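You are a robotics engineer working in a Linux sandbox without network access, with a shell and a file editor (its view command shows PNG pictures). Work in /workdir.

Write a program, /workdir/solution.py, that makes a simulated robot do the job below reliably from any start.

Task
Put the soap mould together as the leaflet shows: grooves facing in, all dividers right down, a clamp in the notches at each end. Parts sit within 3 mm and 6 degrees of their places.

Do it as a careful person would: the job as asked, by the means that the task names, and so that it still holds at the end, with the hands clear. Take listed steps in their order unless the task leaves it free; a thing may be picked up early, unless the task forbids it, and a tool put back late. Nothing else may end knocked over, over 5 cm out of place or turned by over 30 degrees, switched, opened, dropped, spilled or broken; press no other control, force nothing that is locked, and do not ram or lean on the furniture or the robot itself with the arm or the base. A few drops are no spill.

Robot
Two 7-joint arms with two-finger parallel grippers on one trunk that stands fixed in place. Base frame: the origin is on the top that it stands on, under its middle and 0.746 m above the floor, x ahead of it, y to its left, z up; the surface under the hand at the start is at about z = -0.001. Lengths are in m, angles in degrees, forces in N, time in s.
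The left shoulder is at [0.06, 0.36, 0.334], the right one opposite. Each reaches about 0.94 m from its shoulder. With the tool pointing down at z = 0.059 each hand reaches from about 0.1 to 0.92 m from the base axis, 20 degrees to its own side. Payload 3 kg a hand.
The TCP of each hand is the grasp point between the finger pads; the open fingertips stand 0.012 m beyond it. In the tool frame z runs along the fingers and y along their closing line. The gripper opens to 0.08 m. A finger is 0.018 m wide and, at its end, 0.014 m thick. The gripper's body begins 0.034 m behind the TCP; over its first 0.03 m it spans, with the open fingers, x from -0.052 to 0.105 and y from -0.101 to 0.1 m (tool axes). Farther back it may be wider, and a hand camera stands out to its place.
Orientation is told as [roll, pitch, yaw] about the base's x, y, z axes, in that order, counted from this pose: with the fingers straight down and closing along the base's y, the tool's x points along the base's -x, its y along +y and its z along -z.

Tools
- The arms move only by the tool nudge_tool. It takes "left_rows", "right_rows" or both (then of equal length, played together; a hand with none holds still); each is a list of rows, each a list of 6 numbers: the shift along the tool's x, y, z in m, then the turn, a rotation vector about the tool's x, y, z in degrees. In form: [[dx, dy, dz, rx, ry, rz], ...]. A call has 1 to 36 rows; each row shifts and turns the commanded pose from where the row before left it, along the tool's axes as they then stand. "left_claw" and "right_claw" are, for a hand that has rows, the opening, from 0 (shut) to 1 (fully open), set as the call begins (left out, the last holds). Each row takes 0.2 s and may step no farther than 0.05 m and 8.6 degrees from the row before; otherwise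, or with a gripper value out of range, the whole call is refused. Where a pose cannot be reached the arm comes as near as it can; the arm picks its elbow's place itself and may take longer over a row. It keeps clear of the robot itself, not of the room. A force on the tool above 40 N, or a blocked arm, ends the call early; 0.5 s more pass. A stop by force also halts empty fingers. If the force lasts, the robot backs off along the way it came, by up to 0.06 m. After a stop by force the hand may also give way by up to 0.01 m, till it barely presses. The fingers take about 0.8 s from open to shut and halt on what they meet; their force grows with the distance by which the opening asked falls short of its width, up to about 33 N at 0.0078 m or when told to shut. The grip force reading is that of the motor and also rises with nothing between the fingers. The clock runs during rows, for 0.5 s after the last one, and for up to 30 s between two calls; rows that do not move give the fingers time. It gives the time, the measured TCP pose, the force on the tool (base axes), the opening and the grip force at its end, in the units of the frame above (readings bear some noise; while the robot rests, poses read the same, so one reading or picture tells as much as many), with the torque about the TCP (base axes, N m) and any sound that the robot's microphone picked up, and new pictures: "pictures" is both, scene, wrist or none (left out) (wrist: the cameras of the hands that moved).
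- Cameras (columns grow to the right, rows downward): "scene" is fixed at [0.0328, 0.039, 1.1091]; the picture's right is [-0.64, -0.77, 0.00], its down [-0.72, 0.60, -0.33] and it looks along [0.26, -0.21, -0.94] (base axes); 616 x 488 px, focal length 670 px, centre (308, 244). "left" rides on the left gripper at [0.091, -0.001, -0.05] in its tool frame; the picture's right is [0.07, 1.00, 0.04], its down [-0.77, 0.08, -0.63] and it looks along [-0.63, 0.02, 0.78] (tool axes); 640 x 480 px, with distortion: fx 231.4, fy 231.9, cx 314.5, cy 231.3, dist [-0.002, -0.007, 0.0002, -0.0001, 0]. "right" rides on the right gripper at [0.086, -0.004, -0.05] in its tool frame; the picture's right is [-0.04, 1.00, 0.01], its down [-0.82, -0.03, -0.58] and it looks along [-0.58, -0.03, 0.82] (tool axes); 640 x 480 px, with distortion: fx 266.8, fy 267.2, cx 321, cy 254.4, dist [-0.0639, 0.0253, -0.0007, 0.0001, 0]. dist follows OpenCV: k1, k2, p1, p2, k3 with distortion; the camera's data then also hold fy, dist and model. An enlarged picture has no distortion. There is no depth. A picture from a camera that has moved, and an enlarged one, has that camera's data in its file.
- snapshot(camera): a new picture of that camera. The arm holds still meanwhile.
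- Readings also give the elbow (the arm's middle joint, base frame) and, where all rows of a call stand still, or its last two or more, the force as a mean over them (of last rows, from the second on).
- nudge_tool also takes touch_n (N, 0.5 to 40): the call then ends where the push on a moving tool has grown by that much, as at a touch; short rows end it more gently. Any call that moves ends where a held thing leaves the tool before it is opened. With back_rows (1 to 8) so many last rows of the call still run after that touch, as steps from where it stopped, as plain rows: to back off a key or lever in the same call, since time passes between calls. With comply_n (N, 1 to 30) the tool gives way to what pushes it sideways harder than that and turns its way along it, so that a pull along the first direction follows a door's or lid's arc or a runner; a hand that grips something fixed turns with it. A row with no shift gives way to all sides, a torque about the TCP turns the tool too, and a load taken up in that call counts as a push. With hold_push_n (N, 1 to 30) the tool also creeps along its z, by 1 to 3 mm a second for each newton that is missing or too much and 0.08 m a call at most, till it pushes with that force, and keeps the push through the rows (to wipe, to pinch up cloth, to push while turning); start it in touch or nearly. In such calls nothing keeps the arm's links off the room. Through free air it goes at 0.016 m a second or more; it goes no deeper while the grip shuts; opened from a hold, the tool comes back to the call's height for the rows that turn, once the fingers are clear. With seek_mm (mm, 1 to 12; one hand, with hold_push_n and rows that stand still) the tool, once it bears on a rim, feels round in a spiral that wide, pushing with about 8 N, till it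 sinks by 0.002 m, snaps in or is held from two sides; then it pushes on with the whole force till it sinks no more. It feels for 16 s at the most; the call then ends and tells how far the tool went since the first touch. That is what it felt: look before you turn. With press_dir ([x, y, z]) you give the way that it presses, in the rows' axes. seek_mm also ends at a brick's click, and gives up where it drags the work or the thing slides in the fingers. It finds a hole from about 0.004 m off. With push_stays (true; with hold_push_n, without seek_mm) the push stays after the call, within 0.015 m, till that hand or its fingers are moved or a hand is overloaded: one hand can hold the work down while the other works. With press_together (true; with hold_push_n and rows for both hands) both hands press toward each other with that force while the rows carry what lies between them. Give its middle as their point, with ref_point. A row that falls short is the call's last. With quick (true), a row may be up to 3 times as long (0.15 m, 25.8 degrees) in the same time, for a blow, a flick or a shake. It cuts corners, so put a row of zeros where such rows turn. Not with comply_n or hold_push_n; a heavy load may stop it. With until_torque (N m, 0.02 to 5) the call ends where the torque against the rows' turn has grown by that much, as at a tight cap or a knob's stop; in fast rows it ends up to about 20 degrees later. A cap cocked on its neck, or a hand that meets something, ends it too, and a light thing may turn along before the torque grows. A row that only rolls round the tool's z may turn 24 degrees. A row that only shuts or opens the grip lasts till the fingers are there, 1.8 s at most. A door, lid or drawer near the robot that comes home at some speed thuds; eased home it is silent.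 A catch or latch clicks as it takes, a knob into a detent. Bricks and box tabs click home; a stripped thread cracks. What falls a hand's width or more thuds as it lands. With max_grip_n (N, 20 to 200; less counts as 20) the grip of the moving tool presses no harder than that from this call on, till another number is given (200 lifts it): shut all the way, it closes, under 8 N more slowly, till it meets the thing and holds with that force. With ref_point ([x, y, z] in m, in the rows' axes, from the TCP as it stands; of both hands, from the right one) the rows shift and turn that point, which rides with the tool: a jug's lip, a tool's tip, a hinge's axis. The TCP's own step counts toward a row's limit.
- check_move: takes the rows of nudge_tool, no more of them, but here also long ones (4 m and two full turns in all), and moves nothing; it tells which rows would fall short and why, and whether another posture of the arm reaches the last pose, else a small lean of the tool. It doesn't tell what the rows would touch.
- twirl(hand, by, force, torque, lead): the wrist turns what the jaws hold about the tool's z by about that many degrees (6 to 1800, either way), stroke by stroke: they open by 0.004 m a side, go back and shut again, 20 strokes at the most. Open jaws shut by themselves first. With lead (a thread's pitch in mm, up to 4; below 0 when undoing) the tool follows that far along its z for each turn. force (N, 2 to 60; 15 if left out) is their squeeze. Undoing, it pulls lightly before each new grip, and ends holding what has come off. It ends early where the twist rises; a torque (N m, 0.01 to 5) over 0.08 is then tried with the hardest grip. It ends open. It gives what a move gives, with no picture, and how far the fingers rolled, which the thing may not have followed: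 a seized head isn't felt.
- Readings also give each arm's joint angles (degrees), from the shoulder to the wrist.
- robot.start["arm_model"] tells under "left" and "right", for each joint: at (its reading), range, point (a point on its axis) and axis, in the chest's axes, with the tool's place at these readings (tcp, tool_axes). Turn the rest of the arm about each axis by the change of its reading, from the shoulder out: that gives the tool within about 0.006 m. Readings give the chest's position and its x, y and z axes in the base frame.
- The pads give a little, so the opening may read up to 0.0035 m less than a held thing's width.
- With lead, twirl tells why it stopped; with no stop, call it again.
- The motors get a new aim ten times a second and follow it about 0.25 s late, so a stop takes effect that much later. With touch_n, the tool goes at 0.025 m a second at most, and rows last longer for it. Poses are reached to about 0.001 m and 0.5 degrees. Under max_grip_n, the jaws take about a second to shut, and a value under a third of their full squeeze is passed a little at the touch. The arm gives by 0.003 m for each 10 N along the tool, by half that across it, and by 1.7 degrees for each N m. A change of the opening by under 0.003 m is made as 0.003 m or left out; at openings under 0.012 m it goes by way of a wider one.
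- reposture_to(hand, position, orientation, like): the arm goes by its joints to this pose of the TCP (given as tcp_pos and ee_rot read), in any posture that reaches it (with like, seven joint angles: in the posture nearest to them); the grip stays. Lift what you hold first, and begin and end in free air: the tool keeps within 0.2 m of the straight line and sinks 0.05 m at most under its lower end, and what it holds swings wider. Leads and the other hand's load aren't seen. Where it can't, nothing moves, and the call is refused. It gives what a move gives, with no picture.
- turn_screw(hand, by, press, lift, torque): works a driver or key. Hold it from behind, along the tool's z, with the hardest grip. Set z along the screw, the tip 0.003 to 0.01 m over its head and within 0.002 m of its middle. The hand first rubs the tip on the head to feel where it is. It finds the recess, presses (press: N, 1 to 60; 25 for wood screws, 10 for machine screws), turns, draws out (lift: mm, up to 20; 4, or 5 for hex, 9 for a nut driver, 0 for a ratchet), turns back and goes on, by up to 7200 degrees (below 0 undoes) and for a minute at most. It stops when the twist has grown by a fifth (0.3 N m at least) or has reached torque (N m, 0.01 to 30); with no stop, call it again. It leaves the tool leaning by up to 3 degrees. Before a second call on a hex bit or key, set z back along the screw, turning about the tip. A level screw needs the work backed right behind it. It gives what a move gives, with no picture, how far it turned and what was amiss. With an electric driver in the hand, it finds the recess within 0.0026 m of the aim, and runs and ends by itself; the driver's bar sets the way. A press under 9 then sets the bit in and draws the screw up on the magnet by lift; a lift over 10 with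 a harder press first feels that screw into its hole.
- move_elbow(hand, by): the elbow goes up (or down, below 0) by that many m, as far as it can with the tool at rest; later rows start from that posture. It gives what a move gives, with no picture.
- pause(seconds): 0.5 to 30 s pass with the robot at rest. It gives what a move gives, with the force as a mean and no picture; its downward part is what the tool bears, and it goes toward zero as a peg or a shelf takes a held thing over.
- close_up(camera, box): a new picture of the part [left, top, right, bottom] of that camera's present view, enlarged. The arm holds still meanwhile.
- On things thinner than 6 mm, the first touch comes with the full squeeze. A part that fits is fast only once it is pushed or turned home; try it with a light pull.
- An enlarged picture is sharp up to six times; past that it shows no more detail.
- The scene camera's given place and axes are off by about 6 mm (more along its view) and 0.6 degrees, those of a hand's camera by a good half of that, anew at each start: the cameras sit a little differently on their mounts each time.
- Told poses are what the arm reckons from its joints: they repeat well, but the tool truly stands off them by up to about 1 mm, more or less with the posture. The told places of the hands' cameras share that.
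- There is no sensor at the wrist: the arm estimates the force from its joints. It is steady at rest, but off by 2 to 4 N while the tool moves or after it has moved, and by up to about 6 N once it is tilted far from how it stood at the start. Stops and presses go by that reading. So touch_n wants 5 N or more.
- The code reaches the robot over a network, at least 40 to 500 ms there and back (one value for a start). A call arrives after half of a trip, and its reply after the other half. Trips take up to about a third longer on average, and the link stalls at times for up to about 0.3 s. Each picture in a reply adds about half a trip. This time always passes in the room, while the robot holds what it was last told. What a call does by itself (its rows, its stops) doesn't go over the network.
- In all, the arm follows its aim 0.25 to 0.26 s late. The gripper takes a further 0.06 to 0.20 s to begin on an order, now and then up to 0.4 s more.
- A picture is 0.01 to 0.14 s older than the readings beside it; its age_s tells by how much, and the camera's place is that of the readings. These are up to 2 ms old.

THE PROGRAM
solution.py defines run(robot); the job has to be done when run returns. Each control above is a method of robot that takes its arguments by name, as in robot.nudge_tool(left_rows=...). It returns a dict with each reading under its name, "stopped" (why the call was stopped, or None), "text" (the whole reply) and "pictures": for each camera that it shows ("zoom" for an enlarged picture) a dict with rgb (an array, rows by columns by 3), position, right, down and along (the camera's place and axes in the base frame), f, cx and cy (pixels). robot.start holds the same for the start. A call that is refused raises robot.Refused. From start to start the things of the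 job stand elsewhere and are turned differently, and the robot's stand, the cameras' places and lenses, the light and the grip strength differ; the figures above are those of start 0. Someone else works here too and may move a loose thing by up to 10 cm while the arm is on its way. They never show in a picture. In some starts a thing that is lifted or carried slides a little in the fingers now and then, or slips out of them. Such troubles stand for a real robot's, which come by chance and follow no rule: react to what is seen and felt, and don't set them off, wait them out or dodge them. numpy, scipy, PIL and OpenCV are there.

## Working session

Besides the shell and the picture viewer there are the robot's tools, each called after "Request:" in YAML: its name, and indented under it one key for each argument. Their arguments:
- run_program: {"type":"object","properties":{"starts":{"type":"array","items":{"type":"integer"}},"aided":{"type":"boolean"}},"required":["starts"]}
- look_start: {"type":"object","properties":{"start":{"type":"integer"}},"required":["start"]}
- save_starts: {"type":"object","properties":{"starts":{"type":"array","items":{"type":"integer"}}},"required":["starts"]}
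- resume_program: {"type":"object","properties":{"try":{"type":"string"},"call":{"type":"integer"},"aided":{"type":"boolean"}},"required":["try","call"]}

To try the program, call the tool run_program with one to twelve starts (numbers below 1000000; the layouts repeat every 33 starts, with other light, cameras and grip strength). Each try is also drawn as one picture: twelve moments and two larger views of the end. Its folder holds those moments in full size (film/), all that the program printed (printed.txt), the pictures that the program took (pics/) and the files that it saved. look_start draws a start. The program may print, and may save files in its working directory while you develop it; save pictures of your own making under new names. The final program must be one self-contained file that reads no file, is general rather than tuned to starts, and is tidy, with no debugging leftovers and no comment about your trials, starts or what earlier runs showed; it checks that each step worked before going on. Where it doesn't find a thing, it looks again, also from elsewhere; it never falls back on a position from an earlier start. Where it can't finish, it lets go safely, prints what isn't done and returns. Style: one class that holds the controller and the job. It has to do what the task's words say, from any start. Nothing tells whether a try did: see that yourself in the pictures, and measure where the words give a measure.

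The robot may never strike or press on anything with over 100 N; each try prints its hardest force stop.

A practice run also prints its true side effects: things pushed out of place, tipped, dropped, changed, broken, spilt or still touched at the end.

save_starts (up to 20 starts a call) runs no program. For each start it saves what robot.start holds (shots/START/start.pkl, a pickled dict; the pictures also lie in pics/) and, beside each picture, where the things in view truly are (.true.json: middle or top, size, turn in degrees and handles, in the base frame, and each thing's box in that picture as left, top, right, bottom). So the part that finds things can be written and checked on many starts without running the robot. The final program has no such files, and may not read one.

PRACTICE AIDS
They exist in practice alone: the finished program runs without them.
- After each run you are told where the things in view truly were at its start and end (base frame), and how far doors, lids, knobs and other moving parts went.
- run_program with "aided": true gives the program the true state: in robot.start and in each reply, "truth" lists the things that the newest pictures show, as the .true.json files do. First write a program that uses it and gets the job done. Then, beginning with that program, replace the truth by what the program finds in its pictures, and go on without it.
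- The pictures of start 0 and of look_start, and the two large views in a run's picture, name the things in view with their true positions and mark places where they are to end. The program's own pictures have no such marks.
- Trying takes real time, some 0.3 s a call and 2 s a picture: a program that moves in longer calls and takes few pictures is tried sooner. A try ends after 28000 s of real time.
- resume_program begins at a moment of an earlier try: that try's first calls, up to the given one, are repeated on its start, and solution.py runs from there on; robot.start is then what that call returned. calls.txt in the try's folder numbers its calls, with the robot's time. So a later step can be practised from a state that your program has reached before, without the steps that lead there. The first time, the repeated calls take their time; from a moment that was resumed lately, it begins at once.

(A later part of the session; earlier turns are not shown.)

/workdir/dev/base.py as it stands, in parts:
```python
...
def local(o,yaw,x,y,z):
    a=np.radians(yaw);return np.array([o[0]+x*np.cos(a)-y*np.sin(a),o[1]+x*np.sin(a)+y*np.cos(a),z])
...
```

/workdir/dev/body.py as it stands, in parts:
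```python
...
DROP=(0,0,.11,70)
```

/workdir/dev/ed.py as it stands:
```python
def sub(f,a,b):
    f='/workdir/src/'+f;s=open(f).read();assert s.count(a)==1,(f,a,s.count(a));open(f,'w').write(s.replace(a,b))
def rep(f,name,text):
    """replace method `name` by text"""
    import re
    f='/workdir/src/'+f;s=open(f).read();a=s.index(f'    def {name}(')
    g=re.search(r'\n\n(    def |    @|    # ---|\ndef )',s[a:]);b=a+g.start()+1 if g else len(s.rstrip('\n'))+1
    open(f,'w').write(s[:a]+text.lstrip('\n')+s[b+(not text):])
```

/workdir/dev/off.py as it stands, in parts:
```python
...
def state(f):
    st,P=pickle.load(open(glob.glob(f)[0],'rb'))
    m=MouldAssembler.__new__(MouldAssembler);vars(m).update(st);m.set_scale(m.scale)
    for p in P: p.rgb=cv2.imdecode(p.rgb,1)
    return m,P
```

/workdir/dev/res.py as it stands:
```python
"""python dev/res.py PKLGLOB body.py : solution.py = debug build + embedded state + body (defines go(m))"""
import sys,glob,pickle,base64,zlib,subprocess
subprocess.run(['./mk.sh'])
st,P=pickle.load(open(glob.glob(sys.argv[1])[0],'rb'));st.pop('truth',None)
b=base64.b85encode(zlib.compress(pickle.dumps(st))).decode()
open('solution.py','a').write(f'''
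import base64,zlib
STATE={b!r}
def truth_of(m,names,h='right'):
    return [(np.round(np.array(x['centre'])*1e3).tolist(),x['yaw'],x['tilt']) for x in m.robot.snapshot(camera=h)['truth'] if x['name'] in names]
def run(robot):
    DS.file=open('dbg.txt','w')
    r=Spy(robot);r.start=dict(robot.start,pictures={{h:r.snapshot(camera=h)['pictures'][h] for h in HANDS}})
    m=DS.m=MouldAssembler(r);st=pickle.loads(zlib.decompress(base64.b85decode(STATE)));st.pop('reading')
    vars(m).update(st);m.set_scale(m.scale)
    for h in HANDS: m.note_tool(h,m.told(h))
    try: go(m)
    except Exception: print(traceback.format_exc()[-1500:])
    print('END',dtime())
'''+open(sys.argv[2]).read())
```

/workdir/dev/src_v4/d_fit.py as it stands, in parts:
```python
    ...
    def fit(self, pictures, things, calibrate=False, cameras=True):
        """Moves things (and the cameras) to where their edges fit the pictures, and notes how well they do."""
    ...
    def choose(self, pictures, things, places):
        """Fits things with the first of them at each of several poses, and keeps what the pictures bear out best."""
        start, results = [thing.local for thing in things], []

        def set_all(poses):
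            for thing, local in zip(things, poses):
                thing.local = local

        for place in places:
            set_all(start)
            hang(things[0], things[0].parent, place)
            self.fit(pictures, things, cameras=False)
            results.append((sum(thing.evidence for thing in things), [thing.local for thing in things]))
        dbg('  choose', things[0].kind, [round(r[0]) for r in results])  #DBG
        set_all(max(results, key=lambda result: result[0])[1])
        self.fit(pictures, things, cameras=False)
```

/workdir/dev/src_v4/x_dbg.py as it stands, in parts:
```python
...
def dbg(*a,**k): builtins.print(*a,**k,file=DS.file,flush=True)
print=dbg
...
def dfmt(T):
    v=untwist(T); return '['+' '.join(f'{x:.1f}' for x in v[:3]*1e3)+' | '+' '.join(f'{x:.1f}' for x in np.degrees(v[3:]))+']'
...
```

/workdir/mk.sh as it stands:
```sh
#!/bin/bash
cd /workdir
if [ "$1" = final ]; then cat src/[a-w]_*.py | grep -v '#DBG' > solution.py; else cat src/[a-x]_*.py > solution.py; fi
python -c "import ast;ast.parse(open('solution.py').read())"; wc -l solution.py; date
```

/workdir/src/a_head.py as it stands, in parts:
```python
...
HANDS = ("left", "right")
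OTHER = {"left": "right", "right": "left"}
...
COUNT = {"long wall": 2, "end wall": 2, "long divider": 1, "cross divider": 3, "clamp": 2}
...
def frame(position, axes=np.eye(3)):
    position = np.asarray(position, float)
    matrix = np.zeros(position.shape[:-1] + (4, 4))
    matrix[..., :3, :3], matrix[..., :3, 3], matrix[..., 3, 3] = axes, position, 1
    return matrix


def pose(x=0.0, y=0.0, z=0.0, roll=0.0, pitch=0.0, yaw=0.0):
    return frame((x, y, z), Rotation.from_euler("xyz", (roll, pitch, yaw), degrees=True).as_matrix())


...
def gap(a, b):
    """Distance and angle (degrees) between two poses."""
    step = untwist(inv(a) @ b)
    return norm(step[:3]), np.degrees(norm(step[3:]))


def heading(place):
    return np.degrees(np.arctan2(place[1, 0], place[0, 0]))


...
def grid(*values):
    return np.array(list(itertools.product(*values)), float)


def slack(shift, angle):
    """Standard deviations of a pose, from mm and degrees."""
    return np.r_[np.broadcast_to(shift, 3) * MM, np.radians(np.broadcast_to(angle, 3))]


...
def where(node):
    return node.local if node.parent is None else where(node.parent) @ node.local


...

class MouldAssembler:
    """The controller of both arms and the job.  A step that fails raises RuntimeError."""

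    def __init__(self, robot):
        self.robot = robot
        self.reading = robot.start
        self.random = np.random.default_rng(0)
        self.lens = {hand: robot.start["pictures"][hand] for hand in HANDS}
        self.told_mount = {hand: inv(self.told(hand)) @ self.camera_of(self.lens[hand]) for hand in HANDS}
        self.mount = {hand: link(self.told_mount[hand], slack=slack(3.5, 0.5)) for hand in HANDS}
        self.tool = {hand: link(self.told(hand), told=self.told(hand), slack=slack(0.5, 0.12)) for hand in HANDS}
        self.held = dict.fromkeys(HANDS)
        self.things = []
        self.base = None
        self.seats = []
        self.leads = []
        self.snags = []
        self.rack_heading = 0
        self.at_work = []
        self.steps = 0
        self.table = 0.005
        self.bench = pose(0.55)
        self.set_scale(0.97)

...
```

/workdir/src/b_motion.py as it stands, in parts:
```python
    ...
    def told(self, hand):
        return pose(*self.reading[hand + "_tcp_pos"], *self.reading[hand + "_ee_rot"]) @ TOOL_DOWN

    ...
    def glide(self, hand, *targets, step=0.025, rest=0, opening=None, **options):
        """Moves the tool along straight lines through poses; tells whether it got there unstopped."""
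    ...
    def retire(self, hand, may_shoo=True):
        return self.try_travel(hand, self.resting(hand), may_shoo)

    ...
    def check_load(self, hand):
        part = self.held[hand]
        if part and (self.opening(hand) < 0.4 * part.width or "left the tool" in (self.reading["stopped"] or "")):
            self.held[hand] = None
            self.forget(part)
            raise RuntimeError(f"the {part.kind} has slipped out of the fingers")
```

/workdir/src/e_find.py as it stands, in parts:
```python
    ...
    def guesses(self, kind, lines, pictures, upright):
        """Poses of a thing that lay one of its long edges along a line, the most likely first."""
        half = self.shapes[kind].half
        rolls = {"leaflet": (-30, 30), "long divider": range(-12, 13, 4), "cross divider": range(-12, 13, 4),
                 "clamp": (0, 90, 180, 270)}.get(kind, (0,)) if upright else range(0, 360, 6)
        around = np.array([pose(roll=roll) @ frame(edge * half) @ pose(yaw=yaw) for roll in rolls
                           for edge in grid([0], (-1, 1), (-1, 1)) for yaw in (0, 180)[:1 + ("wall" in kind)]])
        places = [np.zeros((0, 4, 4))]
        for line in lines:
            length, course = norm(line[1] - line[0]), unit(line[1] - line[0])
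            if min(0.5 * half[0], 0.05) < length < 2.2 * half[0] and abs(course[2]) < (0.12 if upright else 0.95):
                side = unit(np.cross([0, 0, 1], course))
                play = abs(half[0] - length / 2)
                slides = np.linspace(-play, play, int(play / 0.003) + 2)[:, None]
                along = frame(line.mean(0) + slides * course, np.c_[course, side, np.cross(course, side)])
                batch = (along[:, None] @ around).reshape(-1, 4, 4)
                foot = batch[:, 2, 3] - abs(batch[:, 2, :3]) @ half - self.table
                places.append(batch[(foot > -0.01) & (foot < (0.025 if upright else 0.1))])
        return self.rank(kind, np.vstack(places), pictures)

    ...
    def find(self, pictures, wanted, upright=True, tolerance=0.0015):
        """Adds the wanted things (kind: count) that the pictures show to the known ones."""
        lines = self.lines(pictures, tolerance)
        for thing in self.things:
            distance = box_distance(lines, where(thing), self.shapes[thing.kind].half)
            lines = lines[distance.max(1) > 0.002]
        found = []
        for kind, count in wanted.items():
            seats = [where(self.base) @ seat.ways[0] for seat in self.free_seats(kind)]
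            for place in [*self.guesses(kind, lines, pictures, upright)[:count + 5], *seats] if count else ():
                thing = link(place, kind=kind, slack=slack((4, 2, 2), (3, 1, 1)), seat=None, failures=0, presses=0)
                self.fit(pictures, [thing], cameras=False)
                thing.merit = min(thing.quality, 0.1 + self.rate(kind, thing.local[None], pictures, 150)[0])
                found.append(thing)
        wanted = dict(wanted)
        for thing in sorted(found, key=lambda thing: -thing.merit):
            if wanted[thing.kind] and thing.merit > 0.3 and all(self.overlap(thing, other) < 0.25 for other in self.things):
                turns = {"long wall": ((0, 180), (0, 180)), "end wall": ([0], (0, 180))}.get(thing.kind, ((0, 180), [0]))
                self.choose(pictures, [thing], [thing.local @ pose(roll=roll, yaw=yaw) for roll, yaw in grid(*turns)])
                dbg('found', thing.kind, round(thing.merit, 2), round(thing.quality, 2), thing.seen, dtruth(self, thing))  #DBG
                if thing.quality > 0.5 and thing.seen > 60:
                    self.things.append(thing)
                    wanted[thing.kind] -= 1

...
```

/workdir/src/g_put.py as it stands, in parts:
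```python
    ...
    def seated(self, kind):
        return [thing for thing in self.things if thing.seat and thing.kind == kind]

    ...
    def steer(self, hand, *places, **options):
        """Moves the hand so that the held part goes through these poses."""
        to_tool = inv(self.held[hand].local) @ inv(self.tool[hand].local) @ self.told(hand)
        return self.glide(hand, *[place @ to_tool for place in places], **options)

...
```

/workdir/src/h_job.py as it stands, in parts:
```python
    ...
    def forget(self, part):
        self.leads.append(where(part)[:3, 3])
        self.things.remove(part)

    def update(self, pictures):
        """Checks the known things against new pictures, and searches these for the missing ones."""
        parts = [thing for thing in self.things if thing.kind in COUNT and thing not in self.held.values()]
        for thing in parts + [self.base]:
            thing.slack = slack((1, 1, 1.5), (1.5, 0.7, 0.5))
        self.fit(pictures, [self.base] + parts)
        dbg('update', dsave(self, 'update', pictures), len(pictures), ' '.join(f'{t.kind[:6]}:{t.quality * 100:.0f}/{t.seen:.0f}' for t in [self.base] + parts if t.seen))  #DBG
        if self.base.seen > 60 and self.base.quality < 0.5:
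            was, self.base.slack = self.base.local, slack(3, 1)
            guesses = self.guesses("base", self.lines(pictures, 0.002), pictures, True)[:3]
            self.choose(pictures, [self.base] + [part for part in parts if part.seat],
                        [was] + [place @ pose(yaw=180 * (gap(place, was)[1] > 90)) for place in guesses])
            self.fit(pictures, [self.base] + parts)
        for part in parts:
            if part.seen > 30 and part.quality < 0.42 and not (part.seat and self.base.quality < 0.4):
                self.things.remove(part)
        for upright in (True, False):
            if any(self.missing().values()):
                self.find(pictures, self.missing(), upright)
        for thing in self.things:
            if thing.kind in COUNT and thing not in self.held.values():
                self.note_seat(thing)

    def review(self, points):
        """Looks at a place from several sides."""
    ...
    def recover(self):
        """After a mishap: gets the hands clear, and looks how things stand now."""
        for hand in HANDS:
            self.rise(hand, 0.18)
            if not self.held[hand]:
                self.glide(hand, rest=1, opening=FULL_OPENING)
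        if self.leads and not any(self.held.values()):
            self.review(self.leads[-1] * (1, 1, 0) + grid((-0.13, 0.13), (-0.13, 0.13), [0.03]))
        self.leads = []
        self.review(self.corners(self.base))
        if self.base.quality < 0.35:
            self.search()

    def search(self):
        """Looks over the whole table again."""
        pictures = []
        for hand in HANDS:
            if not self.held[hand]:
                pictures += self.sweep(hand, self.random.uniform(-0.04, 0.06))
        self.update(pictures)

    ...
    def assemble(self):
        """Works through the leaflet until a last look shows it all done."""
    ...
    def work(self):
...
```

```bash
cd /workdir && cut -c1-250 runs/033_start98/dbg.txt
```

```text
DROPPED [ 0.33152826 -0.05840333  0.01317582] 88.99489362621736 [([332.0, 37.0, 43.0], 178.0, 0), ([332.0, -58.0, 43.0], 69.0, 0)]
Traceback (most recent call last):
  File "solution.py", line 1716, in run
    try: go(m)
         ~~^^^
  File "solution.py", line 1726, in go
    m.work()
    ~~~~~~^^
  File "solution.py", line 1610, in work
    self.recover()
    ~~~~~~~~~~~~^^
  File "solution.py", line 1524, in recover
    self.review(self.leads[-1] * (1, 1, 0) + grid((-0.13, 0.13), (-0.13, 0.13), [0.03]))
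    ~~~~~~~~~~~^^^^^^^^^^^^^^^^^^^^^^^^^^^^^^^^^^^^^^^^^^^^^^^^^^^^^^^^^^^^^^^^^^^^^^^^^
  File "solution.py", line 1515, in review
    self.update(pictures)
    ~~~~~~~~~~~^^^^^^^^^^
  File "solution.py", line 1489, in update
    dbg('update', dsave(self, 'update', pictures), len(pictures), ' '.join(f'{t.kind[:6]}:{t.quality * 100:.0f}/{t.seen:.0f}' for t in [self.base] + parts if t.seen))  #DBG
                  ~~~~~^^^^^^^^^^^^^^^^^^^^^^^^^^
  File "solution.py", line 1676, in dsave
    pickle.dump((st,P),open(f'd{DS.n:03d}_{tag}.pkl','wb'))
    ~~~~~~~~~~~^^^^^^^^^^^^^^^^^^^^^^^^^^^^^^^^^^^^^^^^^^^^
AttributeError: Can't get local object 'go.<locals>.<lambda>'

END real 295 cpu 1 call 24
```

```bash
cd /workdir && export OPENBLAS_NUM_THREADS=1 && cat > dev/drop.py <<'E'
def go(m):
    h=next(h for h in HANDS if m.held[h]);part=m.held[h];kind=part.kind;N={'clamp':'mould clamp'}.get(kind,kind)
    m.glide(h,pose(z=.05)@m.told(h));m.retire(OTHER[h],False)
    B=where(m.base);rel=inv(B)@where(part)
    m.steer(h,B@pose(*DROP[:3],yaw=heading(rel)+DROP[3],roll=DROP[4]));m.glide(h,rest=1,opening=.07)
    m.held[h]=None;m.forget(part);m.glide(h,pose(z=.08)@m.told(h));print('DROPPED',B[:3,3],heading(B),truth_of(m,[N],h))
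    u=MouldAssembler.undone;K=list(COUNT);MouldAssembler.undone=lambda *a:[k for k in u(*a) if K.index(k)<=K.index(kind)]
    m.work()
E
(cat dev/drop.py; echo 'DROP=(0,0,.12,70,30)') > dev/body.py; python dev/res.py 'runs/032_start98/d021*' dev/body.py
```

```text
1704 solution.py
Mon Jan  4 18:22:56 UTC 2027
```

Request:
resume_program:
  try: "032_start98"
  call: 216
  aided: true

```text
start 98: the program ran to its end; ended at 457 s after 107 calls; force stops 0; side effects: none; picture: runs/034_start98/film.png
truly, at the start (base frame, m): soap mould base middle [0.331, -0.058, 0.013], turned -91.0 degrees; long wall middle [0.298, 0.248, 0.028], turned 99.0 degrees; end wall middle [0.342, -0.23, 0.024], turned 9.0 degrees; mould clamp middle [0.352, -0.409, 0.017], turned -79.0 degrees; long wall middle [0.25, 0.241, 0.028], turned -81.0 degrees; end wall middle [0.348, -0.268, 0.024], turned -171.0 degrees; mould clamp middle [0.381, -0.511, 0.012], turned -40.0 degrees; long divider middle [0.353, 0.247, 0.029], turned -81.0 degrees; cross divider middle [0.353, -0.304, 0.029], turned 9.0 degrees; cross divider middle [0.359, -0.338, 0.029], turned 9.0 degrees; cross divider middle [0.364, -0.373, 0.029], turned 9.0 degrees; mould leaflet middle [0.572, -0.013, 0.126], turned -81.0 degrees; mould parts board middle [0.343, -0.048, 0.004], turned -81.0 degrees; carboy pump middle [0.954, 0.011, 0.255], slid to -0.0 (shut 0.0, open 0.03)
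truly, at the end (base frame, m): soap mould base middle [0.331, -0.058, 0.013], turned -91.0 degrees; long wall middle [0.396, -0.059, 0.039], turned 89.0 degrees; end wall middle [0.332, 0.037, 0.043], turned 178.0 degrees; mould clamp middle [0.352, -0.409, 0.017], turned -79.0 degrees; long wall middle [0.265, -0.056, 0.039], turned -91.0 degrees; end wall middle [0.328, -0.152, 0.043], turned 179.0 degrees; mould clamp middle [0.38, -0.511, 0.012], turned -40.0 degrees; long divider middle [0.354, 0.247, 0.029], turned -81.0 degrees; cross divider middle [0.353, -0.304, 0.029], turned 9.0 degrees; cross divider middle [0.359, -0.338, 0.029], turned 9.0 degrees; cross divider middle [0.364, -0.373, 0.029], turned 9.0 degrees
truly, parts that move: carboy pump slides from 0 (shut) to 30 (open) mm: -0 at the start, -0 to -0 on the way, -0 at the end
```

```bash
cd /workdir && grep -v -E '^(   m |over|  choose)' runs/034_start98/dbg.txt | cut -c1-200
```

```text
!! 6 nudge_tool None | ['heard: thud']
DROPPED [ 0.33152826 -0.05840333  0.01317582] 88.99489362621736 [([332.0, 37.0, 43.0], 178.0, 0), ([331.0, -57.0, 43.0], 69.0, 0)]
update 1 6 base:63/584 end wa:81/197 long w:73/635 long d:67/74 long w:76/542 cross :79/40 cross :44/2
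found end wall 0.75 0.75 251.5 err[-0.3 0.3 0.2 | 0.2 179.9 -0.6]
update 2 6 base:65/522 end wa:81/196 long w:73/626 long d:70/43 long w:75/538 cross :76/11 end wa:81/252
FETCH end wall left 11.0 clock 355.6 real 53 cpu 4 call 36
grasp 3 left end wall 0.82 41.0 [0.2 -0.1 0.7 | 0.3 0.2 0.0]
  grip [-31.1 -0.0 -13.3 | 180.0 0.0 0.0] 0 short [-0.7 0.3 -0.1 | 0.1 -0.0 0.3]
  width 0.0098 0.0097 39.4 [0.1, 0.7, 3.5]
  pull 3.5 [0.1 0.1 1.1]
HANDOVER end wall left [[45.0, 7.0, -28.0, 149.0, 104.0, 92.0, -163.0], [22.0, -20.0, -1.0, 159.0, 107.0, 69.0, 31.0]] real 68 cpu 5 call 46
grasp 4 right end wall 0.81 72.0 [-0.2 0.4 -0.1 | 0.0 -0.4 0.0]
  grip [36.8 0.0 13.3 | 0.0 0.0 180.0] 0 short [-0.2 0.0 -0.3 | -0.3 0.1 -0.4]
  width 0.0092 0.0097 40.0 [-0.7, -5.5, -1.1]
!! REFUSED reposture_to it found no way there; nothing moved
    right [28.0, -10.0, 6.0, 150.0, 120.0, 63.0, 26.0] -> [35.0, -9.0, -1.0, 162.0, -1.0, 27.0, -144.0] other [36.0, 8.0, -32.0, 150.0, 92.0, 98.0, -164.0] [ 0.366 -0.154  0.147] [ 65.  73. 111. 116. 
IN   0 0 [[0.8, -0.4, -2.4], [0.8, -0.2, -3.3]] ([131.4, -0.0, 0.0], [-0.1, 0.6, 20.4])
DOWN 0.0 [[-0.4, -0.0, 0.2], [-0.4, -0.3, -0.0]]
SEAT True [[-1.0, 0.3, -0.3], [-1.0, 0.3, -0.2]]
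update 10 6 base:60/468 end wa:82/182 long w:74/559 long d:67/24 long w:77/520 cross :70/38 cross :69/9 cross :95/2 end wa:86/187
base None; leaflet None; end wall [0.8 -0.9 -0.2 | 0.0 -0.3 -0.4]; long wall [0.7 -0.1 -0.4 | -0.2 0.0 0.0]; long divider None; long wall [-0.7 -0.4 -0.0 | -0.2 -0.0 -0.0]; cross divider None; cross d
END real 169 cpu 8 call 107
```

```bash
cd /workdir && export OPENBLAS_NUM_THREADS=1 && cat > /tmp/e2.py <<'E'
exec(open('/workdir/dev/ed.py').read())
sub('e_find.py','''                dbg('found', thing.kind''','''                # An end wall looks the same upside down: take it to have turned as little as may be.
                if thing.kind == "end wall" and thing.local[:3, 0] @ self.lost_course + 1.5 * thing.local[2, 2] < 0:
                    thing.local = thing.local @ pose(pitch=180)
                dbg('found', thing.kind''')
sub('h_job.py','''        self.things.remove(part)

    def update''','''        self.lost_course = where(part)[:3, 0]
        self.things.remove(part)

    def update''')
sub('h_job.py','''                self.things.remove(part)
        for upright''','''                self.forget(part)
        for upright''')
sub('a_head.py','''        self.leads = []
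''','''        self.leads = []
        self.lost_course = np.zeros(3)
''')
E
python /tmp/e2.py; (cat dev/drop.py; echo 'DROP=(0.02,0.01,.13,20,20)') > dev/body.py; python dev/res.py 'runs/032_start98/d042*' dev/body.py; sed -n '345,353p' runs/032_start98/calls.txt
```

```text
1709 solution.py
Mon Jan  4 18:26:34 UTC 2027
345 440.7 s reposture_to
346 442.3 s reposture_to
347 444.1 s nudge_tool
348 444.2 s close_up
349 444.4 s close_up
350 444.6 s close_up
351 444.7 s close_up
352 447.0 s nudge_tool
353 447.1 s close_up
```

Request:
resume_program:
  try: "032_start98"
  call: 351
  aided: true

```text
start 98: the program ran to its end; ended at 656 s after 165 calls; force stops 0; side effects: none; picture: runs/035_start98/film.png
truly, at the start (base frame, m): soap mould base middle [0.331, -0.058, 0.013], turned -91.0 degrees; long wall middle [0.298, 0.248, 0.028], turned 99.0 degrees; end wall middle [0.342, -0.23, 0.024], turned 9.0 degrees; mould clamp middle [0.352, -0.409, 0.017], turned -79.0 degrees; long wall middle [0.25, 0.241, 0.028], turned -81.0 degrees; end wall middle [0.348, -0.268, 0.024], turned -171.0 degrees; mould clamp middle [0.381, -0.511, 0.012], turned -40.0 degrees; long divider middle [0.353, 0.247, 0.029], turned -81.0 degrees; cross divider middle [0.353, -0.304, 0.029], turned 9.0 degrees; cross divider middle [0.359, -0.338, 0.029], turned 9.0 degrees; cross divider middle [0.364, -0.373, 0.029], turned 9.0 degrees; mould leaflet middle [0.572, -0.013, 0.126], turned -81.0 degrees; mould parts board middle [0.343, -0.048, 0.004], turned -81.0 degrees; carboy pump middle [0.954, 0.011, 0.255], slid to -0.0 (shut 0.0, open 0.03)
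truly, at the end (base frame, m): soap mould base middle [0.331, -0.058, 0.013], turned -91.0 degrees; long wall middle [0.396, -0.059, 0.039], turned 89.0 degrees; end wall middle [0.333, 0.037, 0.043], turned 179.0 degrees; mould clamp middle [0.352, -0.409, 0.017], turned -79.0 degrees; long wall middle [0.266, -0.057, 0.039], turned -91.0 degrees; end wall middle [0.329, -0.152, 0.043], turned -1.0 degrees; mould clamp middle [0.38, -0.511, 0.012], turned -40.0 degrees; long divider middle [0.331, -0.058, 0.048], turned -91.0 degrees; cross divider middle [0.33, -0.104, 0.048], turned -1.0 degrees; cross divider middle [0.331, -0.058, 0.048], turned 179.0 degrees; cross divider middle [0.332, -0.012, 0.048], turned -1.0 degrees
truly, parts that move: carboy pump slides from 0 (shut) to 30 (open) mm: -0 at the start, -0 to -0 on the way, -0 at the end
```

```bash
cd /workdir && grep -v -E '^(   m |over|  choose)' runs/035_start98/dbg.txt | cut -c1-200 | head -70
```

```text
DROPPED [ 0.33120927 -0.05856812  0.01269965] 88.95281443323233 [([330.0, -104.0, 48.0], -1.0, 0), ([329.0, -23.0, 74.0], 30.0, 94), ([364.0, -373.0, 29.0], 9.0, 4)]
update 1 6 base:54/556 end wa:77/148 long w:62/566 long d:46/324 long w:69/502 cross :86/165 end wa:75/146
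found cross divider 0.35 0.64 18.0 err[180.1 -79.5 -26.0 | -116.8 -128.5 18.2]
found cross divider 0.32 0.28 192.0 err[0.3 27.4 -25.8 | 1.4 -7.0 -0.1]
found cross divider 0.85 0.85 273.5 err[-0.7 -0.1 0.6 | -7.0 128.1 118.5]
update 2 6 base:70/448 end wa:80/126 long w:74/454 long d:74/198 long w:70/449 cross :88/166 end wa:88/158 cross :69/2 cross :86/268
FETCH cross divider left 14.7 clock 502.7 real 261 cpu 6 call 38
grasp 3 left cross divider 0.96 48.0 [-0.3 -0.3 -0.2 | 0.1 -0.0 -0.0]
  grip [-41.5 9.7 -0.7 | -93.9 -7.6 8.2] 0 short [-0.2 0.3 2.2 | 0.0 0.2 0.0]
  width 0.049 0.0504 39.9 [1.1, -0.7, 2.4]
  pull 2.4 [ 0.8 -0.9  1.2]
HANDOVER cross divider left [[44.0, -6.0, -19.0, 138.0, 74.0, 84.0, 5.0], [10.0, 5.0, 3.0, 118.0, 48.0, 95.0, -143.0]] real 282 cpu 7 call 48
grasp 4 right cross divider 0.66 87.0 [0.6 -0.0 0.4 | 0.1 -0.4 0.1]
  grip [40.6 0.0 19.2 | 15.7 0.0 179.3] 0 short [0.0 -0.1 0.6 | -0.1 0.1 -0.1]
  width 0.0028 0.0029 39.9 [0.5, -2.4, 1.6]
IN   0 0 [[-0.1, -0.6, -3.0], [-0.1, -0.1, -3.4]] ([130.9, 0.2, 0.1], [0.1, 0.3, 15.4])
IN   1 0 [[-0.0, 0.5, -2.6], [-0.0, 0.1, -3.6]] ([131.0, 0.2, 0.0], [0.1, 0.4, 13.4])
DOWN 0.0 [[0.1, -0.3, -0.0], [0.1, 0.3, 0.2]]
SEAT True [[0.3, -0.0, -0.2], [0.3, 0.7, 0.0]]
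FETCH cross divider left 3.0 clock 578.9 real 375 cpu 11 call 101
grasp 12 left cross divider 0.9 48.5 [0.1 -0.0 -0.1 | 0.4 0.1 -0.0]
  grip [-19.3 0.0 18.1 | 0.0 0.0 0.0] 0 short [0.1 0.0 -0.6 | -0.1 0.1 -0.1]
  width 0.0028 0.0029 39.2 [0.0, 0.1, 0.9]
  pull 0.9 [-0.1  1.  -1.6]
IN   0 0 [[0.2, 0.4, -3.5], [0.2, 0.1, -4.6]] ([130.8, 0.6, -0.0], [0.2, -0.5, 15.4])
IN   1 0 [[-0.5, 0.1, -3.8], [-0.5, -0.2, -4.5]] ([130.8, 0.6, 0.4], [-0.1, -0.4, 13.4])
DOWN 0.0 [[0.0, 0.2, -0.5], [0.0, 0.6, 0.2]]
SEAT True [[0.0, -0.7, -0.3], [0.0, 0.0, -0.1]]
update 20 6 base:62/460 end wa:69/160 long w:73/490 long d:74/282 long w:69/473 cross :89/162 end wa:84/158 cross :89/160 cross :90/177
base None; leaflet None; end wall [0.5 -0.5 -0.2 | 0.9 0.0 -0.0]; long wall [0.7 0.4 -0.0 | -0.4 0.0 -0.1]; long divider [0.6 0.3 0.1 | 0.1 0.0 0.1]; long wall [-0.6 -0.4 -0.2 | 0.2 -0.0 -0.0]; cross 
END real 476 cpu 14 call 165
```

```bash
cd /workdir && export OPENBLAS_NUM_THREADS=1; (cat dev/drop.py; echo 'DROP=(0.03,0.03,.115,85,10)') > dev/body.py; python dev/res.py 'runs/032_start98/d042*' dev/body.py
```

```text
1709 solution.py
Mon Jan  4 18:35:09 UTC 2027
```

Request:
resume_program:
  try: "032_start98"
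  call: 351
  aided: true

```text
start 98: the program ran to its end; ended at 822 s after 238 calls; force stops 0; side effects: none; picture: runs/036_start98/film.png
truly, at the start (base frame, m): soap mould base middle [0.331, -0.058, 0.013], turned -91.0 degrees; long wall middle [0.298, 0.248, 0.028], turned 99.0 degrees; end wall middle [0.342, -0.23, 0.024], turned 9.0 degrees; mould clamp middle [0.352, -0.409, 0.017], turned -79.0 degrees; long wall middle [0.25, 0.241, 0.028], turned -81.0 degrees; end wall middle [0.348, -0.268, 0.024], turned -171.0 degrees; mould clamp middle [0.381, -0.511, 0.012], turned -40.0 degrees; long divider middle [0.353, 0.247, 0.029], turned -81.0 degrees; cross divider middle [0.353, -0.304, 0.029], turned 9.0 degrees; cross divider middle [0.359, -0.338, 0.029], turned 9.0 degrees; cross divider middle [0.364, -0.373, 0.029], turned 9.0 degrees; mould leaflet middle [0.572, -0.013, 0.126], turned -81.0 degrees; mould parts board middle [0.343, -0.048, 0.004], turned -81.0 degrees; carboy pump middle [0.954, 0.011, 0.255], slid to -0.0 (shut 0.0, open 0.03)
truly, at the end (base frame, m): soap mould base middle [0.331, -0.058, 0.013], turned -91.0 degrees; long wall middle [0.396, -0.059, 0.039], turned 89.0 degrees; end wall middle [0.333, 0.037, 0.043], turned 179.0 degrees; mould clamp middle [0.352, -0.409, 0.017], turned -79.0 degrees; long wall middle [0.265, -0.057, 0.039], turned -91.0 degrees; end wall middle [0.329, -0.152, 0.043], turned -1.0 degrees; mould clamp middle [0.38, -0.511, 0.012], turned -40.0 degrees; long divider middle [0.331, -0.058, 0.048], turned -91.0 degrees; cross divider middle [0.33, -0.104, 0.048], turned -1.0 degrees; cross divider middle [0.3, -0.035, 0.024], turned 86.0 degrees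; cross divider middle [0.364, -0.373, 0.029], turned 9.0 degrees
truly, parts that move: carboy pump slides from 0 (shut) to 30 (open) mm: -0 at the start, -0 to -0 on the way, -0 at the end
```

```bash
cd /workdir && grep -v -E '^(   m |over|  choose|IN|DOWN)' runs/036_start98/dbg.txt | cut -c1-200 | head -60
```

```text
DROPPED [ 0.33120927 -0.05856812  0.01269965] 88.95281443323233 [([330.0, -104.0, 48.0], -1.0, 0), ([300.0, -35.0, 24.0], 86.0, 90), ([364.0, -373.0, 29.0], 9.0, 4)]
update 1 6 base:63/492 end wa:74/159 long w:73/511 long d:77/320 long w:73/496 cross :86/177 end wa:77/148
found cross divider 0.56 0.94 176.5 err[-0.4 -0.4 0.6 | -89.6 -0.3 0.1]
update 2 6 base:65/402 end wa:81/162 long w:73/544 long d:79/342 long w:73/504 cross :87/170 end wa:87/158 cross :52/2 cross :94/172
Mishap: no hand can take a cross divider
    real 57 cpu 4 call 42
update 3 6 base:66/489 end wa:75/160 long w:74/527 long d:78/316 long w:75/518 cross :85/178 end wa:82/150 cross :64/10 cross :94/170
update 4 6 base:65/444 end wa:89/138 long w:73/540 long d:74/330 long w:75/498 cross :88/158 end wa:80/156 cross :71/3 cross :95/163
Mishap: no hand can take a cross divider
    real 91 cpu 6 call 68
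update 5 6 base:64/444 end wa:75/155 long w:71/540 long d:79/319 long w:74/496 cross :84/182 end wa:86/142 cross :94/178
update 6 6 base:66/441 end wa:79/158 long w:73/558 long d:72/337 long w:74/502 cross :88/176 end wa:85/156 cross :80/3 cross :95/162
Mishap: no hand can take a cross divider
    real 123 cpu 8 call 94
update 7 6 base:64/467 end wa:73/152 long w:73/557 long d:75/315 long w:78/502 cross :86/176 end wa:74/155 cross :94/166
update 8 6 base:67/428 end wa:78/161 long w:75/543 long d:74/338 long w:73/508 cross :88/171 end wa:79/158 cross :83/4 cross :95/150
Mishap: no hand can take a cross divider
    real 155 cpu 10 call 120
update 9 6 base:67/466 end wa:71/156 long w:74/549 long d:79/307 long w:75/514 cross :87/173 end wa:77/152 cross :77/11 clamp:56/13 cross :95/180
update 10 6 base:66/456 end wa:75/154 long w:75/536 long d:72/330 long w:73/500 cross :87/151 end wa:76/152 cross :68/4 cross :94/160
Mishap: no hand can take a cross divider
    real 188 cpu 12 call 150
update 11 6 base:68/469 end wa:73/160 long w:73/566 long d:77/328 long w:75/520 cross :84/157 end wa:81/150 cross :74/34 clamp:53/9 cross :95/164
update 12 6 base:67/424 end wa:81/156 long w:74/545 long d:76/336 long w:75/501 cross :87/168 end wa:84/157 cross :95/166
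Mishap: no hand can take a cross divider
    real 222 cpu 14 call 180
update 13 6 base:65/456 end wa:74/168 long w:72/531 long d:80/316 long w:72/502 cross :83/172 end wa:87/142 cross :71/25 cross :95/176
update 14 6 base:67/442 end wa:80/148 long w:74/518 long d:77/332 long w:75/490 cross :86/163 end wa:75/158 cross :91/2 cross :95/164
Mishap: no hand can take a cross divider
    real 253 cpu 16 call 206
update 15 6 base:66/482 end wa:82/160 long w:73/533 long d:79/312 long w:73/501 cross :84/154 end wa:85/140 cross :79/11 clamp:54/6 cross :94/172
update 16 6 base:62/412 end wa:74/165 long w:75/508 long d:80/336 long w:74/506 cross :87/164 end wa:86/158 cross :67/6 cross :95/155
Mishap: no hand can take a cross divider
    real 287 cpu 18 call 236
base None; leaflet None; end wall [0.1 -1.0 -0.2 | -0.2 -0.0 0.0]; long wall [0.2 -0.2 -0.1 | -0.3 0.1 0.1]; long divider [0.1 -0.1 0.0 | -0.2 0.1 0.0]; long wall [-0.3 -0.4 -0.1 | -0.0 -0.0 -0.0]; cr
END real 290 cpu 18 call 238
```

```bash
cd /workdir && export OPENBLAS_NUM_THREADS=1; cat > dev/body.py <<'E'
def go(m):
    h=next(h for h in HANDS if m.held[h]);part=m.held[h];kind=part.kind
    m.glide(h,pose(z=.05)@m.told(h));m.retire(OTHER[h],False)
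    print(dfmt(m.base.local))
    m.base.local=m.base.local@pose(.085,.03,yaw=20)
    MouldAssembler.undone=lambda s,*a:[k for k,n in zip(COUNT,(2,2,1,2,0)) if len(s.seated(k))<n]
    try: m.assemble()
    except RuntimeError as e: print('Mishap',e)
    m.work()
    print(dfmt(m.base.local))
E
python dev/res.py 'runs/032_start98/d042*' dev/body.py
```

```text
1709 solution.py
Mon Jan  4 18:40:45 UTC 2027
```

Request:
resume_program:
  try: "032_start98"
  call: 351
  aided: true

```text
start 98: the program ran to its end; ended at 752 s after 220 calls; force stops 0; side effects: none; picture: runs/037_start98/film.png
truly, at the start (base frame, m): soap mould base middle [0.331, -0.058, 0.013], turned -91.0 degrees; long wall middle [0.298, 0.248, 0.028], turned 99.0 degrees; end wall middle [0.342, -0.23, 0.024], turned 9.0 degrees; mould clamp middle [0.352, -0.409, 0.017], turned -79.0 degrees; long wall middle [0.25, 0.241, 0.028], turned -81.0 degrees; end wall middle [0.348, -0.268, 0.024], turned -171.0 degrees; mould clamp middle [0.381, -0.511, 0.012], turned -40.0 degrees; long divider middle [0.353, 0.247, 0.029], turned -81.0 degrees; cross divider middle [0.353, -0.304, 0.029], turned 9.0 degrees; cross divider middle [0.359, -0.338, 0.029], turned 9.0 degrees; cross divider middle [0.364, -0.373, 0.029], turned 9.0 degrees; mould leaflet middle [0.572, -0.013, 0.126], turned -81.0 degrees; mould parts board middle [0.343, -0.048, 0.004], turned -81.0 degrees; carboy pump middle [0.954, 0.011, 0.255], slid to -0.0 (shut 0.0, open 0.03)
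truly, at the end (base frame, m): soap mould base middle [0.331, -0.058, 0.013], turned -91.0 degrees; long wall middle [0.396, -0.059, 0.039], turned 89.0 degrees; end wall middle [0.333, 0.037, 0.043], turned 179.0 degrees; mould clamp middle [0.352, -0.409, 0.017], turned -79.0 degrees; long wall middle [0.265, -0.057, 0.039], turned -91.0 degrees; end wall middle [0.329, -0.152, 0.043], turned -1.0 degrees; mould clamp middle [0.38, -0.511, 0.012], turned -40.0 degrees; long divider middle [0.331, -0.058, 0.048], turned -91.0 degrees; cross divider middle [0.33, -0.104, 0.048], turned -1.0 degrees; cross divider middle [0.359, -0.338, 0.029], turned 9.0 degrees; cross divider middle [0.331, -0.058, 0.048], turned -1.0 degrees
truly, parts that move: carboy pump slides from 0 (shut) to 30 (open) mm: -0 at the start, -0 to -0 on the way, -0 at the end
```

```bash
cd /workdir && grep -v -E '^(over|IN|DOWN)' runs/037_start98/dbg.txt | cut -c1-170 | head -60
```

```text
[331.2 -58.6 12.7 | 0.3 0.4 89.0]
   m 1 10 1 8 13 4 1 0 72 inhand [0.0 0.0 0.4 | 0.0 0.1 0.0] miss [0.2 0.4 -0.1 | 0.2 -0.2 -0.2] F [[-0.4, -1.1, 2.1]] 
Mishap the mould is not where it was
update 2 6 base:8/462 end wa:8/142 long w:10/530 long d:13/324 long w:10/486 cross :14/176 end wa:17/161
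  choose base [-690, -240, -291, -188]
update 3 16 base:15/678 end wa:3/79 long w:10/720 long d:1/156 cross :4/110 end wa:7/121 cross :77/454 clamp:62/384 clamp:69/374
  choose base [-494, -35, -49, -54]
Mishap: the cross divider can't be brought to its place as it was held
    real 167 cpu 14 call 67
update 4 6 base:26/128 end wa:12/10 long w:4/30 cross :83/252 cross :77/274 clamp:70/218 clamp:70/259
  choose base [-27, 10, -35, -496]
  choose long wall [-3, 3, 3, -3]
found long wall 0.34 0.45 36.5 err[77.3 53.7 46.7 | -14.3 -15.1 88.9]
update 5 6 base:42/356 end wa:29/36 long w:2/143 long d:0/8 cross :20/66 end wa:14/48
  choose base [-78, -85, -91, -93]
  choose long wall [-21, -21, -10, -13]
found long wall 0.33 0.36 350.0 err[-205.1 -150.7 21.8 | 14.7 -169.7 -49.0]
  choose long wall [-3, -23, -17, 1]
found long wall 0.31 0.25 107.5 err[4.7 5.1 -27.3 | -59.6 0.8 0.7]
update 6 30 base:34/571 end wa:22/144 cross :45/156 end wa:34/119 cross :80/600 cross :77/498 clamp:66/467 clamp:66/439
  choose base [47, -31, -42, 646]
  choose long wall [478, 211, 125, 396]
found long wall 0.69 0.77 1289.5 err[0.1 0.5 0.0 | 0.1 -0.0 -0.1]
FETCH cross divider left 3.0 clock 655.5 real 267 cpu 34 call 153
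grasp 7 left cross divider 0.91 48.5 [0.1 0.1 -0.1 | 0.1 0.1 -0.1]
  grip [-19.3 0.0 18.1 | 0.0 0.0 0.0] 0 short [-1.1 -0.2 0.8 | 0.2 0.1 0.2]
  width 0.0028 0.0029 39.6 [0.0, 0.5, 2.7]
  pull 2.7 [0.8 0.2 1.5]
   m 8 65 91 82 85 90 93 74 80 inhand [0.3 0.0 -0.2 | 0.1 -0.3 0.1] miss [-0.5 -0.1 0.5 | -0.2 0.1 -0.1] F [[0.5, 1.0, 2.1]] 
   m 9 77 79 83 88 92 0 79 83 inhand [0.2 -0.0 -0.2 | 0.1 -0.1 0.0] miss [-0.1 -0.0 0.3 | 0.5 -0.1 0.4] F [[0.7, 1.7, 1.2]] 
   m 10 75 0 82 86 91 0 79 80 inhand [0.1 0.0 0.1 | -0.1 -0.0 -0.0] miss [-0.3 0.5 -1.1 | -0.2 0.1 0.0] F [[0.9, 0.6, 2.9]] 
   m 11 80 0 79 85 91 96 77 80 inhand [0.1 -0.0 -0.1 | 0.0 0.0 -0.0] miss [0.7 -0.2 0.7 | 0.0 -0.3 -0.5] F [[1.3, -1.7, 2.6]] 
   m 12 81 70 79 84 91 88 70 77 inhand [0.2 -0.0 0.0 | 0.0 -0.2 0.0] miss [0.2 0.0 0.0 | -0.2 0.4 0.2] F [[0.6, 0.2, 3.0]] 
   m 13 82 78 82 85 89 81 73 87 inhand [-0.2 0.0 0.1 | -0.0 0.2 -0.1] miss [-0.2 -0.1 -0.3 | 0.2 -0.3 0.1] F [[0.2, 0.0, 3.0]] 
   m 14 72 78 82 87 90 85 76 93 inhand [0.1 0.2 -0.1 | 0.1 0.1 0.1] miss [0.1 0.2 0.2 | 0.0 -0.0 0.0] F [] 
SEAT True [[0.3, -0.8, -0.2], [0.3, -0.3, -0.0]]
update 15 6 base:64/418 end wa:78/160 long w:71/514 long d:75/312 cross :89/164 end wa:80/159 cross :63/18 cross :85/169 long w:73/484
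base None; leaflet None; end wall [0.3 -0.7 -0.2 | 0.4 -0.1 0.1]; long wall [0.6 -0.2 -0.0 | -0.7 0.0 0.1]; long divider [0.1 0.1 0.2 | -0.1 0.1 0.1]; cross divider [-0.4
[331.1 -58.5 13.3 | -0.0 -0.0 88.9]
END real 373 cpu 40 call 220
```

```bash
cd /workdir && export OPENBLAS_NUM_THREADS=1 && cat > /tmp/e2.py <<'E'
exec(open('/workdir/dev/ed.py').read())
sub('h_job.py','''            was, self.base.slack = self.base.local, slack(3, 1)
            guesses = self.guesses("base", self.lines(pictures, 0.002), pictures, True)[:3]
            self.choose(pictures, [self.base] + [part for part in parts if part.seat],
                        [was] + [place @ pose(yaw=180 * (gap(place, was)[1] > 90)) for place in guesses])
            self.fit(pictures, [self.base] + parts)
''','''            self.relocate(pictures, mould, before)
''')
sub('h_job.py','''        for thing in parts + [self.base]:
''','''        mould = [self.base] + [part for part in parts if part.seat]
        before = [thing.local for thing in mould]
        for thing in parts + [self.base]:
''')
sub('h_job.py','''    def update(self''','''    def relocate(self, pictures, mould, before):
        """Seeks the mould by its base and by its long walls; unless it is found, it keeps the poses it had before."""
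        lines, places = self.lines(pictures, 0.002), [self.base.local]
        for thing in [self.base] + self.seated("long wall"):
            guesses = self.guesses(thing.kind, lines, pictures, True) @ inv(thing.way if thing.seat else np.eye(4))
            guesses = [place @ pose(yaw=180 * (gap(place, before[0])[1] > 90)) for place in guesses]
            places += [place for place in guesses if abs(place[2, 3] - before[0][2, 3]) < 0.013][:5]
            if thing.seat:
                break
        self.base.slack = slack((6, 3, 2), 1)
        self.choose(pictures, mould, places)
        if sum(thing.evidence for thing in mould) < 10:
            self.base.quality = 0
            for thing, local in zip(mould, before):
                thing.local = local

    def update(self''')
sub('h_job.py','''[self.base] + self.seated("long wall"):''','''[self.base] + self.seated("long wall")[:1]:''')
sub('h_job.py','''            if thing.seat:
                break
''','')
sub('e_find.py','(0.025 if upright else 0.1)','(0.03 if upright else 0.1)')
sub('h_job.py','''        if self.base.quality < 0.35:
            self.search()''','''        if self.base.quality < 0.35:
            self.review(self.base.local[:3, 3] + grid((-0.2, 0.2), (-0.2, 0.2), [0]))
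        if self.base.quality < 0.35:
            self.search()
        if self.base.quality < 0.35:
            raise RuntimeError("the mould is not to be found")''')
E
python /tmp/e2.py; ./mk.sh; cat > /tmp/t13.py <<'E'
exec(open('dev/off.py').read())
DS.save=False
for f,sh in (('037_start98/d002',None),('037_start98/d003',None),('031_start89/d074',pose(.05,.06,yaw=15)),('032_start90/d010',pose(.09,0)),('032_start90/d010',pose(0,.02,yaw=5)),('031_start89/d074',pose(.02,0)),('031_start89/d074',None)):
    m,P=state(f'runs/{f}*');a=dfmt(m.base.local)
    if sh is not None: m.base.local=m.base.local@sh
    t=time.time();m.update(P);print('=>',a,dfmt(m.base.local),round(m.base.quality,2),sum(bool(t.seat) for t in m.things),round(time.time()-t))
E
python /tmp/t13.py | grep -v ^update | cut -c1-200
```

```text
1725 solution.py
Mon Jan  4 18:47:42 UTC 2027
  choose base [-690, 418, -222, -198, -288, -297, 609, 608, 55, -61, 417]
=> [302.8 27.0 12.8 | 0.4 0.3 109.0] [331.1 -58.7 13.3 | 0.2 -0.2 89.0] 0.62 6 3
  choose base [-513, -182, -722, -750, -704, -704, 1069, 1069, -51, -433, 145]
=> [169.7 -119.7 24.6 | 0.4 -0.5 89.2] [331.3 -58.7 13.6 | 0.2 0.0 88.9] 0.6 6 7
  choose base [-534, -36, -32, -19, -398, -342, 539, 435, -12, -165, -370]
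=> [283.3 -68.7 13.0 | 0.3 -0.8 -91.6] [283.1 -69.3 13.9 | 1.1 -2.1 -91.7] 0.38 9 4
  choose base [101, 513, -108, 143, 516, 185, 512, -159, -120, -124, -71]
=> [310.9 -18.5 15.3 | -0.0 0.0 -82.9] [310.9 -18.4 15.3 | -0.1 0.0 -83.0] 0.72 1 2
  choose base [-150, 392, 386, 56, 13, -152, 392, -169, -188, -196, -118]
=> [310.9 -18.5 15.3 | -0.0 0.0 -82.9] [310.9 -18.4 15.1 | -0.1 0.1 -82.9] 0.62 1 2
  choose base [-179, -27, -34, -21, -403, -366, -79, -47, 651, -422, -19]
=> [283.3 -68.7 13.0 | 0.3 -0.8 -91.6] [283.8 -68.3 10.1 | 0.4 -2.1 -91.8] 0.43 8 5
  choose base [883, -11, -14, -412, -33, -351, 882, 884, 0, -158, -370]
=> [283.3 -68.7 13.0 | 0.3 -0.8 -91.6] [283.3 -68.7 13.0 | 0.5 -0.8 -91.6] 0.43 10 5
```

```bash
cd /workdir && export OPENBLAS_NUM_THREADS=1 && cat > /tmp/e2.py <<'E'
exec(open('/workdir/dev/ed.py').read())
rep('h_job.py','relocate','''    def relocate(self, pictures, mould, before):
        """Seeks the mould by its base and by a long wall; unless it is found, it keeps the poses it had before."""
        lines, was, places = self.lines(pictures, 0.002), before[0], [self.base.local]
        for thing in [self.base] + self.seated("long wall")[:1]:
            guesses = self.guesses(thing.kind, lines, pictures, True) @ inv(thing.way if thing.seat else np.eye(4))
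            for place in guesses[abs(guesses[:, 2, 3] - was[2, 3]) < 0.013][:5]:
                yaw = (heading(place) - heading(was) + 90) % 180 - 90
                places.append(pose(*place[:2, 3], was[2, 3], yaw=yaw) @ frame(np.zeros(3), was[:3, :3]))
        self.base.slack = slack((6, 3, 1.5), (0.4, 0.4, 1))
        place_all(mould, before)
        self.choose(pictures, mould, places)
        self.fit(pictures, mould)
        if sum(thing.evidence for thing in mould) < 10:
            place_all(mould, before)
            self.base.quality = 0
''')
sub('d_fit.py','''        start, results = [thing.local for thing in things], []

        def set_all(poses):
            for thing, local in zip(things, poses):
                thing.local = local

        for place in places:
            set_all(start)''','''        start, results = [thing.local for thing in things], []
        for place in places:
            place_all(things, start)''')
sub('d_fit.py','set_all(max(','place_all(things, max(')
sub('a_head.py','''class MouldAssembler:''','''def place_all(nodes, poses):
    for node, local in zip(nodes, poses):
        node.local = local


class MouldAssembler:''')
E
python /tmp/e2.py; ./mk.sh; python /tmp/t13.py | grep -v ^update | cut -c1-200; sed -n '/def update/,/def search/p' src/h_job.py
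```

```text
1727 solution.py
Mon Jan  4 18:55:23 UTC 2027
  choose base [-685, 609, -227, -195, -280, -290, 609, 609, 54, -83, 307]
=> [302.8 27.0 12.8 | 0.4 0.3 109.0] [331.1 -58.7 13.1 | 0.2 -0.3 89.0] 0.64 6 4
  choose base [-519, -141, -807, -762, -682, -721, 1060, 1062, -34, -586, -263]
=> [169.7 -119.7 24.6 | 0.4 -0.5 89.2] [331.3 -58.5 13.4 | -0.0 -0.1 88.9] 0.62 6 8
  choose base [-552, -28, -35, -30, -403, -327, 542, 547, 7, 31, -371]
=> [283.3 -68.7 13.0 | 0.3 -0.8 -91.6] [283.3 -68.8 13.1 | 0.8 -1.2 -91.6] 0.43 10 5
  choose base [98, 512, 517, 150, 516, 188, 512, -160, -113, -120, -51]
=> [310.9 -18.5 15.3 | -0.0 0.0 -82.9] [310.9 -18.4 15.3 | -0.0 0.0 -82.9] 0.72 1 2
  choose base [-351, 392, -148, 51, 8, -153, 392, -170, -166, -177, -119]
=> [310.9 -18.5 15.3 | -0.0 0.0 -82.9] [310.9 -18.4 15.3 | -0.0 0.0 -82.9] 0.72 1 2
  choose base [-95, -27, -33, -27, -428, -343, 43, 29, 653, -404, -207]
=> [283.3 -68.7 13.0 | 0.3 -0.8 -91.6] [283.5 -68.7 12.5 | 0.0 -1.1 -91.7] 0.46 10 5
  choose base [884, -30, -32, -407, -30, -351, 881, 883, 18, 138, -376]
=> [283.3 -68.7 13.0 | 0.3 -0.8 -91.6] [283.3 -68.7 13.0 | 0.5 -0.8 -91.6] 0.44 10 6
    def update(self, pictures):
        """Checks the known things against new pictures, and searches these for the missing ones."""
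        parts = [thing for thing in self.things if thing.kind in COUNT and thing not in self.held.values()]
        mould = [self.base] + [part for part in parts if part.seat]
        before = [thing.local for thing in mould]
        for thing in parts + [self.base]:
            thing.slack = slack((1, 1, 1.5), (1.5, 0.7, 0.5))
        self.fit(pictures, [self.base] + parts)
        dbg('update', dsave(self, 'update', pictures), len(pictures), ' '.join(f'{t.kind[:6]}:{t.quality * 100:.0f}/{t.seen:.0f}' for t in [self.base] + parts if t.seen))  #DBG
        if self.base.seen > 60 and self.base.quality < 0.5:
            self.relocate(pictures, mould, before)
        for part in parts:
            if part.seen > 30 and part.quality < 0.42 and not (part.seat and self.base.quality < 0.4):
                self.forget(part)
        for upright in (True, False):
            if any(self.missing().values()):
                self.find(pictures, self.missing(), upright)
        for thing in self.things:
            if thing.kind in COUNT and thing not in self.held.values():
                self.note_seat(thing)

    def review(self, points):
        """Looks at a place from several sides."""
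        free = [hand for hand in HANDS if not self.held[hand]]
        hand = min(free, key=lambda hand: abs(norm((points.mean(0) - SHOULDER[hand])[:2]) - 0.4))
        pictures = []
        for azimuth, elevation in ((90, 50), (140, 55), (180, 50), (220, 60), (270, 60), (0, 80)):
            if self.take_vantage(hand, points, azimuth * SIDE[hand], elevation, 0.26):
                pictures += self.shoot(hand, [self.box_around(hand, points, 0.02)])
        if pictures:
            self.update(pictures)

    def recover(self):
        """After a mishap: gets the hands clear, and looks how things stand now."""
        for hand in HANDS:
            self.rise(hand, 0.18)
            if not self.held[hand]:
                self.glide(hand, rest=1, opening=FULL_OPENING)
        if self.leads and not any(self.held.values()):
            self.review(self.leads[-1] * (1, 1, 0) + grid((-0.13, 0.13), (-0.13, 0.13), [0.03]))
        self.leads = []
        self.review(self.corners(self.base))
        if self.base.quality < 0.35:
            self.review(self.base.local[:3, 3] + grid((-0.2, 0.2), (-0.2, 0.2), [0]))
        if self.base.quality < 0.35:
            self.search()
        if self.base.quality < 0.35:
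            raise RuntimeError("the mould is not to be found")

    def search(self):
```

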